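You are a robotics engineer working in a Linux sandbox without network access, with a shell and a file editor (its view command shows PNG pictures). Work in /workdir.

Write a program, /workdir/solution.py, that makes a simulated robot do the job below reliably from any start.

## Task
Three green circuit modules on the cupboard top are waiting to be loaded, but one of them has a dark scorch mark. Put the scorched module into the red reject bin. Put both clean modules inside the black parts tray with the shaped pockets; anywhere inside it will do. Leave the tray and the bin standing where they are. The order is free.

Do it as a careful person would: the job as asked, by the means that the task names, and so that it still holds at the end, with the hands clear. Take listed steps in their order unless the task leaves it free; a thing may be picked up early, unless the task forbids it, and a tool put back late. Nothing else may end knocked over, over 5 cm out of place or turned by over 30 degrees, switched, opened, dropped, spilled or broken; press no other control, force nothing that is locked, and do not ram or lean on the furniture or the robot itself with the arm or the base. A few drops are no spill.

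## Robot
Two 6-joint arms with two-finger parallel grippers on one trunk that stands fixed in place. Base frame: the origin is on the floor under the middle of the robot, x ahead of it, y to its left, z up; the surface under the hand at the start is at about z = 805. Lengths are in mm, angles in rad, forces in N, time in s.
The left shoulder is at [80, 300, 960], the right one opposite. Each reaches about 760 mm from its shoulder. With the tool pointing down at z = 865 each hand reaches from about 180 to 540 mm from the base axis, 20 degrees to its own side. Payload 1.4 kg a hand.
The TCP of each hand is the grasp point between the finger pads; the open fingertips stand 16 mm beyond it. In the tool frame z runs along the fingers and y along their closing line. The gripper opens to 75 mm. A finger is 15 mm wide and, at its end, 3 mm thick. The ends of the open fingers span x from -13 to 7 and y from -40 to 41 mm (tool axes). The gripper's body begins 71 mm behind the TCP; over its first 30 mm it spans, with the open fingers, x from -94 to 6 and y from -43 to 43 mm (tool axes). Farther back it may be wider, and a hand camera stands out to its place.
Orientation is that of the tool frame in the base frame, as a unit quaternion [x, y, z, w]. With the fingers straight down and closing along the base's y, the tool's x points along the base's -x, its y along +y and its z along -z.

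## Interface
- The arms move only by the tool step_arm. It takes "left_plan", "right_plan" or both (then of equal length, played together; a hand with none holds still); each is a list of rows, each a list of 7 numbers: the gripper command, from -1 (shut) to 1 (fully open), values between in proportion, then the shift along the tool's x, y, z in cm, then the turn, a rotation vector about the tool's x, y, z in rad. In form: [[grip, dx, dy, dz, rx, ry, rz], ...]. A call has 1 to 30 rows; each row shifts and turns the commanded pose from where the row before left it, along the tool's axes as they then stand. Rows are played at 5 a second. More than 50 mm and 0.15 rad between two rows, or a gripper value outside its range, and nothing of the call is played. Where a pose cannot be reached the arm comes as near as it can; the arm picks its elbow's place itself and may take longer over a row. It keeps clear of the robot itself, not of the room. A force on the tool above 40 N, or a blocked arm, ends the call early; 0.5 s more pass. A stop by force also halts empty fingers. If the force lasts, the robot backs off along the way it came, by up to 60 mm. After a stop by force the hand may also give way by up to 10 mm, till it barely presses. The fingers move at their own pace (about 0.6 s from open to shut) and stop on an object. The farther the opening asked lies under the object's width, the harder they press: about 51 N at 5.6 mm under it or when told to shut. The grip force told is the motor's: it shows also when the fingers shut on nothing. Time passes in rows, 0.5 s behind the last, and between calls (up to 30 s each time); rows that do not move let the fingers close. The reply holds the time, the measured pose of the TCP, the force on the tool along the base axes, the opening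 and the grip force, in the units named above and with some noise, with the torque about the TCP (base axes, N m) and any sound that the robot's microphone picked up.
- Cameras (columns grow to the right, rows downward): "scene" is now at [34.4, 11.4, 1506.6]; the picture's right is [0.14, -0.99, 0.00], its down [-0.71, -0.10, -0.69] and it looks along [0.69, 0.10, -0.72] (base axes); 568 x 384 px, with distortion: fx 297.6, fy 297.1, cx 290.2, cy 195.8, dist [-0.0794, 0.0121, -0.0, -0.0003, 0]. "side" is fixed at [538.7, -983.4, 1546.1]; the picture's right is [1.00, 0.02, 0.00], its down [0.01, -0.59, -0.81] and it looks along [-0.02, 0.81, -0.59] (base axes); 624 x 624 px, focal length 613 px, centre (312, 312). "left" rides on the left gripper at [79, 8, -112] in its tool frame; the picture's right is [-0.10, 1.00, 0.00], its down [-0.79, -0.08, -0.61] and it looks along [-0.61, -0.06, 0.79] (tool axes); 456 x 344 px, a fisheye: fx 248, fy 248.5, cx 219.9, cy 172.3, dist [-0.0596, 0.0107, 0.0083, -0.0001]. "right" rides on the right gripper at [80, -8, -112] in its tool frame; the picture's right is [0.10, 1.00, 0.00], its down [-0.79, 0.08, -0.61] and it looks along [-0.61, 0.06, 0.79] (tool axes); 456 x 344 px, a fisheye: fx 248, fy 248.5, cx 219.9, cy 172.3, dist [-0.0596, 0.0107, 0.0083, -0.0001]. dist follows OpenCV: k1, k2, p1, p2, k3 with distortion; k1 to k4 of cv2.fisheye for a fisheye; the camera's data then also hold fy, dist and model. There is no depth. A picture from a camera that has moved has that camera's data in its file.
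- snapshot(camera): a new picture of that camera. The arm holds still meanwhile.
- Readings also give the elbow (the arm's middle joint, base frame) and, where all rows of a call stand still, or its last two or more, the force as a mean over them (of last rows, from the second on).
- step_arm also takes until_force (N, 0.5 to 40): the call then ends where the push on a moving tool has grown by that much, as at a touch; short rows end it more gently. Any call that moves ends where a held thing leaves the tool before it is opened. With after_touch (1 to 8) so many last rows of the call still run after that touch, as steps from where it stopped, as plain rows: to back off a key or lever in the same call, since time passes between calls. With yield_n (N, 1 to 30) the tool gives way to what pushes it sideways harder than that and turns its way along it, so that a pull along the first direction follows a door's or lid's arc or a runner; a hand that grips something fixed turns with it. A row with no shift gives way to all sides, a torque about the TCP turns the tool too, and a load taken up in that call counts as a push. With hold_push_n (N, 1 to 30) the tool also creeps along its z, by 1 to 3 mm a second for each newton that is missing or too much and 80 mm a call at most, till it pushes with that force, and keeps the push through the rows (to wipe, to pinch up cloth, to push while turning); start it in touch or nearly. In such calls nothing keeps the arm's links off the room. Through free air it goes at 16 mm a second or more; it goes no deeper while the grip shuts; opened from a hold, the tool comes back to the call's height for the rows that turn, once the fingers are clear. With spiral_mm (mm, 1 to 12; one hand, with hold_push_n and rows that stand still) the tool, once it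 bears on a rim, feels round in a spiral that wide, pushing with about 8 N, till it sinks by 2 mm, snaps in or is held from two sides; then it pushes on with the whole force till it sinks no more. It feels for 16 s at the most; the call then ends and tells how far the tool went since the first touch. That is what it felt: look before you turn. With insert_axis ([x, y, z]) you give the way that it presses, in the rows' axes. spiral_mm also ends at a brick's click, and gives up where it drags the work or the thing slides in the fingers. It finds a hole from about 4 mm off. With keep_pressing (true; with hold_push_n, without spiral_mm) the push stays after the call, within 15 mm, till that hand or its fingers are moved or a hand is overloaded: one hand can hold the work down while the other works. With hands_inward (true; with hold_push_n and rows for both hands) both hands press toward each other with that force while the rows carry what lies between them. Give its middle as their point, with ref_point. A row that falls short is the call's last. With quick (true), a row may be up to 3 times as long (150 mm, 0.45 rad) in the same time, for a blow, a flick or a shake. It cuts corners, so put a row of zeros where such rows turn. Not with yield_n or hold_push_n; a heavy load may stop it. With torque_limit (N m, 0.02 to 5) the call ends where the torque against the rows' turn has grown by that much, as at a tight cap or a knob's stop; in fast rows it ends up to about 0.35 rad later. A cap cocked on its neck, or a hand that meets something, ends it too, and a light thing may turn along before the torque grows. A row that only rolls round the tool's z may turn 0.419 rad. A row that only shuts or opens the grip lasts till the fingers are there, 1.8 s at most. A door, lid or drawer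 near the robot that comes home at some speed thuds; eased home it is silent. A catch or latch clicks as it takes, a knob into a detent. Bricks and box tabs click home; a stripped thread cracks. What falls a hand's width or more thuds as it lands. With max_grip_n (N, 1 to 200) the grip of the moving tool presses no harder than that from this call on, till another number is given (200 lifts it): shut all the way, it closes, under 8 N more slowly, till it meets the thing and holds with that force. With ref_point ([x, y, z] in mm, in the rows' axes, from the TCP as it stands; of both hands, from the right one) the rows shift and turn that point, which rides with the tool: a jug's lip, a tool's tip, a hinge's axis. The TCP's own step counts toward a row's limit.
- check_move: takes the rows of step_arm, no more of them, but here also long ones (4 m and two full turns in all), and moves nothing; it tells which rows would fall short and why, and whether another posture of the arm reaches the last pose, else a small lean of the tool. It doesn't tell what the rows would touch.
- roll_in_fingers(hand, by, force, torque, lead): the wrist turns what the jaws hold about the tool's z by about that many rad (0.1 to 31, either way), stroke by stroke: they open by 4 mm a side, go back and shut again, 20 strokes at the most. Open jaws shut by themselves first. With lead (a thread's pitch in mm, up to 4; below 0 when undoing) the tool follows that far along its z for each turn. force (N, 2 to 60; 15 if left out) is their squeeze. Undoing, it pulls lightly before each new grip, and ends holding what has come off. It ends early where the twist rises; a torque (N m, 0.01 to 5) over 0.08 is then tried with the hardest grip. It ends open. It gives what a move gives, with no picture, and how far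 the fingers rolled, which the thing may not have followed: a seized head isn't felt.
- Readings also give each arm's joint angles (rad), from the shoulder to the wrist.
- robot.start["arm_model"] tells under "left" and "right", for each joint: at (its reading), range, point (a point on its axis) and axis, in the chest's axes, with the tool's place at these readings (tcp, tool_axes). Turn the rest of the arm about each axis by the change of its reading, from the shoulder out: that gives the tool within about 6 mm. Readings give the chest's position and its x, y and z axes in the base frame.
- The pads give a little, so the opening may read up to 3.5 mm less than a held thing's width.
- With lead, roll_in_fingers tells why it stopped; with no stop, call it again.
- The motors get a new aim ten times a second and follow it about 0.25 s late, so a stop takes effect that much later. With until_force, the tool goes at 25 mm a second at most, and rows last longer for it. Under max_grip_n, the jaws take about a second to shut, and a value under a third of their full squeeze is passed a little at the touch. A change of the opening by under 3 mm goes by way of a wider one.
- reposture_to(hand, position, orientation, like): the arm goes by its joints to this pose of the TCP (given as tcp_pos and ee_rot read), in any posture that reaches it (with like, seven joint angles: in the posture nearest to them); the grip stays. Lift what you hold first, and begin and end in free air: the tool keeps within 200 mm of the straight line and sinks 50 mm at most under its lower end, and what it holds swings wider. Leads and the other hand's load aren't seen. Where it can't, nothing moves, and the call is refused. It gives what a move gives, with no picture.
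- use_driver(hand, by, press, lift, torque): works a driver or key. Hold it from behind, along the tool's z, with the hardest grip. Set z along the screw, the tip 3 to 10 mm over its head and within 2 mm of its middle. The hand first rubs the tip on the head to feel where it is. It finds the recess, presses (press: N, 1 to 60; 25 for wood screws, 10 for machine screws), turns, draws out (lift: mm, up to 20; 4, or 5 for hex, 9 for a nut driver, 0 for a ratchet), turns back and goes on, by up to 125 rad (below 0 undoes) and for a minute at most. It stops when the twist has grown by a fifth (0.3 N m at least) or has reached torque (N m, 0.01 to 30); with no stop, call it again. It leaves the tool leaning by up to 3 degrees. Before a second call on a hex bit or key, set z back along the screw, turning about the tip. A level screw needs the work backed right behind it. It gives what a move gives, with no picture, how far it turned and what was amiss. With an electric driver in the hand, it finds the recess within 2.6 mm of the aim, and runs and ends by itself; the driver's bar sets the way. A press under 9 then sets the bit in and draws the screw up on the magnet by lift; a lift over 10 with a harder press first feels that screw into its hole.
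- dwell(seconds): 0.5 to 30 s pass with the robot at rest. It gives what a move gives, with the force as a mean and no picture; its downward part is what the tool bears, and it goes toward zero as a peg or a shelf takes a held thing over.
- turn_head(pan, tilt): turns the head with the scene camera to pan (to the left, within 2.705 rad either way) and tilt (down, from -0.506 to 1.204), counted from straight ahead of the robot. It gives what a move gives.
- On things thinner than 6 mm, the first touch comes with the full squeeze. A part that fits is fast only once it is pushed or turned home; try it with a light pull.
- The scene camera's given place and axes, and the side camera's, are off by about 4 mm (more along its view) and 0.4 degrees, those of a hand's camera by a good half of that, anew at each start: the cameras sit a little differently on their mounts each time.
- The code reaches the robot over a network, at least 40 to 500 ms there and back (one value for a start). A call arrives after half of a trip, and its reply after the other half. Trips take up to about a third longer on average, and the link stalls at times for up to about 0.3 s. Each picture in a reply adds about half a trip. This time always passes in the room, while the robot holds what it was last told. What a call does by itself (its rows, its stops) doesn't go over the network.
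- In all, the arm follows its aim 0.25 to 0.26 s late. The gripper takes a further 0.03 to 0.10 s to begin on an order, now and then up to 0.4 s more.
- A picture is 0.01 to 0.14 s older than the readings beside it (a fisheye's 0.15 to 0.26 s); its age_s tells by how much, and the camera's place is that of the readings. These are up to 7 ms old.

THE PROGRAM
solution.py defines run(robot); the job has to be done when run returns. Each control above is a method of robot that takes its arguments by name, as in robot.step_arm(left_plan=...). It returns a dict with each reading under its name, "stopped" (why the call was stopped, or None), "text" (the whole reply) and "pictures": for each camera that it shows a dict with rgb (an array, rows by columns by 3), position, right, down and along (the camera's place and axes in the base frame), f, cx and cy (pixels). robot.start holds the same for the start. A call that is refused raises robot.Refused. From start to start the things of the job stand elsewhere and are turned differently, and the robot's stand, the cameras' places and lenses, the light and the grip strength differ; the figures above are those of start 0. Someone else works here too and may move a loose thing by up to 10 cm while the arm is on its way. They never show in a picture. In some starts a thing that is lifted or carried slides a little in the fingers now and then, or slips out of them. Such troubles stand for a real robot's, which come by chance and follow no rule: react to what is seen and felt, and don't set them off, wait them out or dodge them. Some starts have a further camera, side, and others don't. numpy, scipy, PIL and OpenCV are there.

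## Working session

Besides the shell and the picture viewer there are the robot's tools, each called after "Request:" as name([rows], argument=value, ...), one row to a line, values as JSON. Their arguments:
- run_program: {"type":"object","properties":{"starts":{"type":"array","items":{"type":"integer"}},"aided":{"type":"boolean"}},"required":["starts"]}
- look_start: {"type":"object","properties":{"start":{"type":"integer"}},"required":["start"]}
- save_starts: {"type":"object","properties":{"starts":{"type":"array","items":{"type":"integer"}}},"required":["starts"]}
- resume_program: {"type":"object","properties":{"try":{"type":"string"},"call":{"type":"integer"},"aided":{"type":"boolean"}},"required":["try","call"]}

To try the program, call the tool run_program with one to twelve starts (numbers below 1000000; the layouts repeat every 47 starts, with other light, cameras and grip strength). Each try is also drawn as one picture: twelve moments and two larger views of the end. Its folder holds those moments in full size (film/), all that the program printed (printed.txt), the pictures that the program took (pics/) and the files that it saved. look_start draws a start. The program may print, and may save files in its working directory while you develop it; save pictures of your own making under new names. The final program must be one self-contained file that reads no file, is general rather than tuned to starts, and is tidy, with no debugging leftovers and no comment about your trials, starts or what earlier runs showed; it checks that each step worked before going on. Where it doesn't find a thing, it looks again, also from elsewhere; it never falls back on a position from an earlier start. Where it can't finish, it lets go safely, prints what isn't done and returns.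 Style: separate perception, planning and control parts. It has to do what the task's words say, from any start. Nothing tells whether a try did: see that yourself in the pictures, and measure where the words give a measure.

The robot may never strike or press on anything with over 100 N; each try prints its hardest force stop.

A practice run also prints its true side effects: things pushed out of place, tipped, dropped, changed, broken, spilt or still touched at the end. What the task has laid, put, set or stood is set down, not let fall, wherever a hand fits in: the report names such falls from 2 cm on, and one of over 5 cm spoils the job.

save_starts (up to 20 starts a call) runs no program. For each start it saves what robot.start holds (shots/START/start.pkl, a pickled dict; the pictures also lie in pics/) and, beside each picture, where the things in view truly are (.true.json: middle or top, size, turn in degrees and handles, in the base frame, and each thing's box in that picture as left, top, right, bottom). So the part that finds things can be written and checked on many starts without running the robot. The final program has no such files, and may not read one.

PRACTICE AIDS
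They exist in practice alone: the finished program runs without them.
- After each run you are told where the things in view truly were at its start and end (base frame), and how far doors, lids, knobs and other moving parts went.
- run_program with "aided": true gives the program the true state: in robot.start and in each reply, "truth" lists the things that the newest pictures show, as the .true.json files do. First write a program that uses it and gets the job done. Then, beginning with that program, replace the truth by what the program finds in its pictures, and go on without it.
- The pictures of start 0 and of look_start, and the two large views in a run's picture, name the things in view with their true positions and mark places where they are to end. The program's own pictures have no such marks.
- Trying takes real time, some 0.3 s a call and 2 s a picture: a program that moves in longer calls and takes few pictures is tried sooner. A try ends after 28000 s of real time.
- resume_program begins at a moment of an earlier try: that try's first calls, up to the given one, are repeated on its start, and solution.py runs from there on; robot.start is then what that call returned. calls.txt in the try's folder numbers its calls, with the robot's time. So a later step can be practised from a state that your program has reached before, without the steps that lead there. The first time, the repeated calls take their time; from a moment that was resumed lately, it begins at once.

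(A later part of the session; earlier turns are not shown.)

```bash
cd /workdir && cat src/e_control.py; cat dev/lib.py dev/common.py dev/t4.py
```

```text
# ======================================================================================
# Control
# ======================================================================================


class Trouble(Exception):
    """A step did not work out."""


class Arm:
    """One arm. Rows are relative to the commanded pose, so that pose is tracked here."""

    FULL_OPENING = 75.0

    def __init__(self, robot, name):
        self.robot, self.name = robot, name
        self.kinematics = Kinematics(1 if name == "left" else -1)
        self.reading = robot.start
        self.command = self.reported
        self.opening = self.FULL_OPENING
        self.held = None      # pose of the held module in the tool frame

    @property
    def reported(self):
        return pose(Rotation.from_quat(self.reading[f"{self.name}_ee_rot"]).as_matrix(),
                    self.reading[f"{self.name}_tcp_pos"])

    @property
    def tool(self):
        return self.reported @ self.kinematics.skew

    @property
    def aim(self):
        return self.command @ self.kinematics.skew

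    @property
    def width(self):
        return self.reading[f"{self.name}_width"]

    def look(self):
        """A picture from the hand's camera, with the hand masked out."""
        view = View(self.robot.snapshot(camera=self.name)["pictures"][self.name])
        view.pose = self.tool @ inverse(self.reported) @ view.pose
        solids = [finger_outline(self.width, side) for side in (-1, 1)]
        solids.append(box_corners((-94, 9, -60, 60, -130, -64)))
        view.hide([apply(self.tool, solid) for solid in solids], 5)
        return view

    def follow(self, path, **options):
        """Play the poses as rows. Returns why the arm stopped early, or None."""
        commands = self.kinematics.nearest(np.asarray(path)) @ inverse(self.kinematics.skew)
        commands = np.concatenate([line(a, b, 45, 0.14)
                                   for a, b in zip([self.command, *commands], commands)])
        grip = 2 * self.opening / self.FULL_OPENING - 1
        for first in range(0, len(commands), 30):
            batch = np.array([self.command, *commands[first:first + 30]])
            steps = inverse(batch[:-1]) @ batch[1:]
            rows = np.c_[np.full(len(steps), grip), steps[:, :3, 3] / 10,
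                         to_vector(steps[:, :3, :3])]
            self.reading = self.robot.step_arm(**{f"{self.name}_plan": rows.tolist()}, **options)
            self.command = batch[-1]
            if self.reading["stopped"]:
                way = np.concatenate([line(a, b, 1, 0.01) for a, b in zip(batch, batch[1:])])
                self.command = min(way, key=lambda at: np.dot(gap(at, self.reported), (1, 50)))
                return self.reading["stopped"]
        return None

    def set_opening(self, opening, **options):
        self.opening = opening
        self.follow([self.aim] * 2, **options)

    def settle(self, target, tolerance=1.5, **options):
        """Go straight to the target, and make up for what the soft joints fall short."""
        stop = self.follow(line(self.aim, target, 12), **options)
        for _ in range(3):
            short = target[:3, 3] - self.tool[:3, 3]
            if stop or np.linalg.norm(short) < tolerance or gap(self.aim, target)[0] > 12:
                break
            stop = self.follow([shifted(self.aim, 0.8 * short.clip(-8, 8))], **options)
        return stop


import glob
exec(''.join(open(f).read() for f in sorted(glob.glob('/workdir/src/*.py'))))
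np.set_printoptions(precision=2,suppress=True,linewidth=200)
from common import load,starts
def tpose(t): return standing(t['centre'][0],t['centre'][1],805,np.radians(t['yaw']))
def wrap(a,m=360): return (a+m/2)%m-m/2
import json,pickle
def six(T): return np.r_[T[:3,3],np.degrees(to_vector(T[:3,:3]))]
def picture(f):
    d=json.load(open(f[:-4]+'.json'));d['rgb']=cv2.imread(f)[:,:,::-1];return d
def handview(pic,hand,width,start):
    d=load(start)[0];T0=pose(Rotation.from_quat(d[hand+'_ee_rot']).as_matrix(),d[hand+'_tcp_pos'])
    v=View(pic);T=v.pose@inverse(View(d['pictures'][hand]).pose)@T0
    v.hide([apply(T,s) for s in [finger_outline(width,-1),finger_outline(width,1),box_corners((-94, 9, -60, 60, -130, -64))]],5);return v,T
def overlay(v,frames,boxes=MODULE_BOXES):
    im=v.rgb.copy();im[v.free==0]*=[.6,.6,1];im=cv2.resize(im.astype(np.uint8)[:,:,::-1],None,fx=2,fy=2)
    for F in frames:
        for b in boxes:
            cv2.polylines(im,[((v.project(apply(F,prism(rectangle(*b[:4]),b[5])))+.5)*2-.5).round().astype(np.int32)],True,(255,0,255),1)
    return im
def true_scene(th):
    ms=[Module(tpose(t),1,1,0.3 if 'scorched' in t['name'] else 1) for t in th if 'module' in t['name']]
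    B=tpose(th[3]);T=tpose(th[2])
    ground=np.concatenate([apply(m.pose,MODULE_POINTS) for m in ms]+[apply(B,box_corners(BIN_BOTTOM)),apply(T,.8*box_corners(TRAY_BODY))])
    return Scene(B,T,ms,[],ground)
def gname(g): i=GRASPS.index(g);n=len(GRASPS)//4;return f"{'pinch tabA pinch2 tabB'.split()[i//n]}{np.degrees(np.arcsin(-g.tool[2,0])):+.0f}"
import pickle, json, glob, os, numpy as np
def load(s):
    d=pickle.load(open(f'/workdir/shots/{s}/start.pkl','rb'))
    th={}
    for f in glob.glob(f'/workdir/shots/{s}/pics/*.true.json'):
        for t in json.load(open(f))['things']:
            th[(t['name'],tuple(t['centre']))]=t
    return d,sorted(th.values(),key=lambda t:t['name'])
def starts():
    return sorted(int(x) for x in os.listdir('/workdir/shots'))
from lib import *
import sys,time
def simulate(sc,name):
    arms={'left':Kinematics(1),'right':Kinematics(-1)};o=f'{name} ';t0=time.time()
    for _ in range(8):
        if not sc.waiting:break
        st=plan_step(arms,sc,Counter())
        if st is None:o+=' STUCK';break
        m=st.module;o+=f" | {'S' if m.scorched else 'c'} {st.hand[0]} "
        if isinstance(st,Slide):o+=f'SLIDE {np.linalg.norm(st.shift):.0f} t{np.degrees(np.arccos(-st.tool[2,2])):.0f} ${st.cost:.0f}';m.pose=shifted(m.pose,st.shift);continue
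        o+=f'{gname(st.grasp)} ${st.cost:.0f}'
        if st.stage is not None:o+=' STAGE';m.pose=st.stage;continue
        ter=sc.terrain(m);H=inverse(st.grasp.tool);c,T=placer_for(m)(arms[st.hand],st.grasp,H,sc,ter,3);P=T@H
        sc.waiting=[w for w in sc.waiting if w is not m]
        if m.scorched:
            mg=max(k for k in range(0,31,2) if ter.headroom(P,MODULE_POINTS,k)>-1)
            o+=f' [drop {apply(P,MODULE_POINTS)[:,2].min()-809:.0f} tilt {np.degrees(np.arccos(P[2,2])):.0f} m{mg}]'
        else:m.pose=P;sc.loaded.append(m)
    print(o,f'{time.time()-t0:.0f}s',flush=True)
if __name__=='__main__':
    for s in map(int,sys.argv[1:]): simulate(true_scene(load(s)[1]),s)
```

```bash
cd /workdir && cat solution.py | tail -80; ls runs runs/006_start2 runs/006_start2/*/ | head -80; cat runs/006_start2/calls.txt | head -40; cat shots/2/pics/*scene.true.json | head -80
```

```text
                                   for a, b in zip([self.command, *commands], commands)])
        grip = 2 * self.opening / self.FULL_OPENING - 1
        for first in range(0, len(commands), 30):
            batch = np.array([self.command, *commands[first:first + 30]])
            steps = inverse(batch[:-1]) @ batch[1:]
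            rows = np.c_[np.full(len(steps), grip), steps[:, :3, 3] / 10,
                         to_vector(steps[:, :3, :3])]
            self.reading = self.robot.step_arm(**{f"{self.name}_plan": rows.tolist()}, **options)
            self.command = batch[-1]
            if self.reading["stopped"]:
                way = np.concatenate([line(a, b, 1, 0.01) for a, b in zip(batch, batch[1:])])
                self.command = min(way, key=lambda at: np.dot(gap(at, self.reported), (1, 50)))
                return self.reading["stopped"]
        return None

    def set_opening(self, opening, **options):
        self.opening = opening
        self.follow([self.aim] * 2, **options)

    def settle(self, target, tolerance=1.5, **options):
        """Go straight to the target, and make up for what the soft joints fall short."""
        stop = self.follow(line(self.aim, target, 12), **options)
        for _ in range(3):
            short = target[:3, 3] - self.tool[:3, 3]
            if stop or np.linalg.norm(short) < tolerance or gap(self.aim, target)[0] > 12:
                break
            stop = self.follow([shifted(self.aim, 0.8 * short.clip(-8, 8))], **options)
        return stop


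np.set_printoptions(precision=1,suppress=True,linewidth=200)
def tpose(t): return standing(t['centre'][0],t['centre'][1],805,np.radians(t['yaw']))
def six(T): return np.r_[T[:3,3],np.degrees(to_vector(T[:3,:3]))]
def jmove(arm,T):
    k=arm.kinematics;a,b=k.joints(arm.aim),k.joints(T);n=int(np.abs(a-b).max()/0.08)+2
    s=arm.follow(k.tool(np.linspace(a,b,n)[1:]))
    if s or 'reach' in arm.reading['text']:print('STOP',s,arm.reading['text'][-400:])
def locate(arm,guess):
    v=arm.look();m=align_module(v,guess,HAND_SLACK,blurs=(6,6,6,4,4,4,2,2,2,1,1,1,1))
    C=about('z',yaw_of(guess))@m.pose[:3,:3].T;T=arm.tool
    arm.kinematics.skew=arm.kinematics.skew@pose(T[:3,:3].T@C@T[:3,:3],[0,0,0])
    M=pose(C@m.pose[:3,:3],T[:3,3]+C@(m.pose[:3,3]-T[:3,3]))
    print('locate',round(m.match,2),round(m.seen,2),six(M),'skew',six(arm.kinematics.skew)[3:]);return M
def inhand(arm,H):
    v=arm.look();m=align_module(v,arm.tool@H,(10,10,10,.2,.2,.2),False);H2=inverse(arm.tool)@m.pose
    print('inhand',round(m.match,2),round(m.seen,2),six(inverse(H)@H2),'w',arm.width,arm.reading[arm.name+'_gripper_force']);return H2
def truth(robot,near,cam='side'):
    th=robot.snapshot(camera=cam)['truth'];t=min(th,key=lambda t:np.linalg.norm(np.array(t['centre'])-near));return t
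def pick(arm,M,g):
    arm.opening=g.opening
    jmove(arm,raised(M@g.tool,60));M=locate(arm,M)
    arm.settle(raised(M@g.tool,25));M=locate(arm,M)
    arm.settle(M@g.tool);M=locate(arm,M);print('at grasp',six(inverse(g.tool)@inverse(M)@arm.tool))
    arm.set_opening(0);H=inhand(arm,inverse(g.tool))
    arm.follow(line(arm.aim,raised(arm.aim,60),15));return inhand(arm,H)
def run(robot):
    L,R=Arm(robot,'left'),Arm(robot,'right')
    th=sorted(robot.start['truth'],key=lambda t:(t['name'],t['centre'][0]))
    for A in (L,R): A.follow(line(A.aim,raised(A.aim,100)));jmove(A,A.kinematics.rest_pose())
    robot.turn_head(pan=0.,tilt=0.9);robot.snapshot(camera='scene')
    k=R.kinematics
    # drag
    M=tpose(th[1]);b=k.bearing(M[:3,3]);Rr=about('z',b)@about('y',np.pi-0.95)@about('z',-1.57)
    tip=apply(M,[0,-10,12]);T=pose(Rr,tip-16*Rr[:,2]);R.opening=0
    jmove(R,raised(T,170));jmove(R,raised(T,45));locate(R,M);R.settle(raised(T,6))
    T=raised(R.aim,-25);R.follow(line(R.aim,T,5));print('press',six(inverse(T)@R.tool),R.reading['right_contact_force']);R.look()
    for i in range(2):
        R.follow(line(R.aim,shifted(R.aim,-25*np.array([np.cos(b),np.sin(b),0])),8));print(R.tool[:3,3],R.reading['right_contact_force'],truth(robot,M[:3,3]))
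    R.look();R.follow(line(R.aim,raised(R.aim,90)))
    # tab grasp
    M=tpose(th[4]);g=min((g for g in GRASPS if g.width>30 and k.reserve(M@g.tool)>5 and g.tool[1,0]<0),key=lambda g:g.cost)
    H=pick(R,M,g)
    for p,t in (((480,-330,1050),0.9),((720,-420,1060),1.4),((790,-420,950),1.3),((560,-400,940),1.25)):
        T=pose(about('z',k.bearing(np.array(p)))@about('y',np.pi-t),p);print('res',k.reserve(T));jmove(R,T);H=inhand(R,H);P=R.tool@H
        c=apply(P,[0,0,15]);print('err',six(inverse(T)@R.tool),'pred',c,np.degrees(np.arccos(P[2,2])),apply(P,MODULE_POINTS)[:,2].min(),truth(robot,c))
    low=apply(R.tool@H,MODULE_POINTS)[:,2].min()
    R.settle(raised(R.tool,805+3-low));print(truth(robot,c));R.set_opening(75);print(R.reading['text'][-200:]);print(truth(robot,c));R.follow(line(R.aim,raised(R.aim,90)))
    # pinch
    k=L.kinematics;M=tpose(th[0]);g=min((g for g in GRASPS if g.width<30 and k.reserve(M@g.tool)>5),key=lambda g:g.cost-k.reserve(M@g.tool)/100)
    jmove(L,raised(M@g.tool,140));H=pick(L,M,g);print(truth(robot,M[:3,3]));L.settle(M@g.tool);L.set_opening(44);L.follow(line(L.aim,raised(L.aim,90)))
runs:
003_start2
004_start2
005_start0
006_start2

runs/006_start2:
calls.txt
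film
film.png
pics
printed.txt
solution.py

runs/006_start2/film/:
00_0s.png
01_12s.png
02_19s.png
03_32s.png
04_44s.png
05_56s.png
06_62s.png
07_77s.png
08_88s.png
09_100s.png
10_113s.png
11_120s.png

runs/006_start2/pics/:
000_left.json
000_left.png
000_right.json
000_right.png
000_scene.json
000_scene.png
000_side.json
000_side.png
008_scene.json
008_scene.png
013_right.json
013_right.png
021_right.json
021_right.png
023_side.json
023_side.png
025_side.json
025_side.png
027_right.json
027_right.png
031_right.json
031_right.png
037_right.json
037_right.png
040_right.json
040_right.png
043_right.json
043_right.png
045_right.json
045_right.png
048_right.json
048_right.png
049_side.json
049_side.png
051_right.json
051_right.png
052_side.json
052_side.png
055_right.json
055_right.png
056_side.json
056_side.png
059_right.json
059_right.png
060_side.json
060_side.png
066_side.json
066_side.png
068_side.json
068_side.png
074_left.json
1 1.6 s step_arm
2 4.9 s step_arm
3 6.7 s step_arm
4 10.1 s step_arm
5 11.8 s turn_head
6 12.2 s snapshot
7 19.4 s step_arm
8 21.3 s step_arm
9 23.5 s step_arm
10 23.8 s snapshot
11 26.0 s step_arm
12 27.1 s step_arm
13 28.3 s step_arm
14 29.4 s step_arm
15 31.6 s step_arm
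16 32.0 s snapshot
17 34.0 s step_arm
18 34.4 s snapshot
19 36.3 s step_arm
20 36.7 s snapshot
21 37.4 s snapshot
22 39.3 s step_arm
23 44.3 s step_arm
24 44.7 s snapshot
25 46.6 s step_arm
26 47.8 s step_arm
27 48.9 s step_arm
28 50.0 s step_arm
29 50.4 s snapshot
30 52.1 s step_arm
31 53.3 s step_arm
32 53.7 s snapshot
33 55.7 s step_arm
34 56.1 s snapshot
35 58.4 s step_arm
36 58.8 s snapshot
37 62.3 s step_arm
38 62.7 s snapshot
39 63.4 s snapshot
40 66.5 s step_arm
{"time_s": 0.0, "things": [{"name": "scorched control module", "centre": [404.0, -129.0, 820.0], "size": [86.0, 112.0, 30.0], "yaw": -54.0, "tilt": 0, "foot_top_z": [805.0, 835.0], "box": [382, 214, 436, 265]}, {"name": "red reject bin", "centre": [738.0, -220.0, 867.0], "size": [150.0, 235.0, 125.0], "yaw": 177.0, "tilt": 0, "foot_top_z": [805.0, 930.0], "handles": [[745.0, -106.0, 870.0]], "box": [414, 89, 525, 182]}, {"name": "control module", "centre": [347.0, 31.0, 820.0], "size": [86.0, 112.0, 30.0], "yaw": 6.0, "tilt": 0, "foot_top_z": [805.0, 835.0], "box": [311, 219, 365, 260]}, {"name": "high parts tray", "centre": [566.0, 347.0, 847.0], "size": [420.0, 400.0, 84.0], "yaw": -98.0, "tilt": 0, "foot_top_z": [805.0, 889.0], "box": [149, 60, 350, 213]}, {"name": "control module", "centre": [526.0, 23.0, 820.0], "size": [86.0, 112.0, 30.0], "yaw": -68.0, "tilt": 0, "foot_top_z": [805.0, 835.0], "box": [341, 160, 380, 200]}]}
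```

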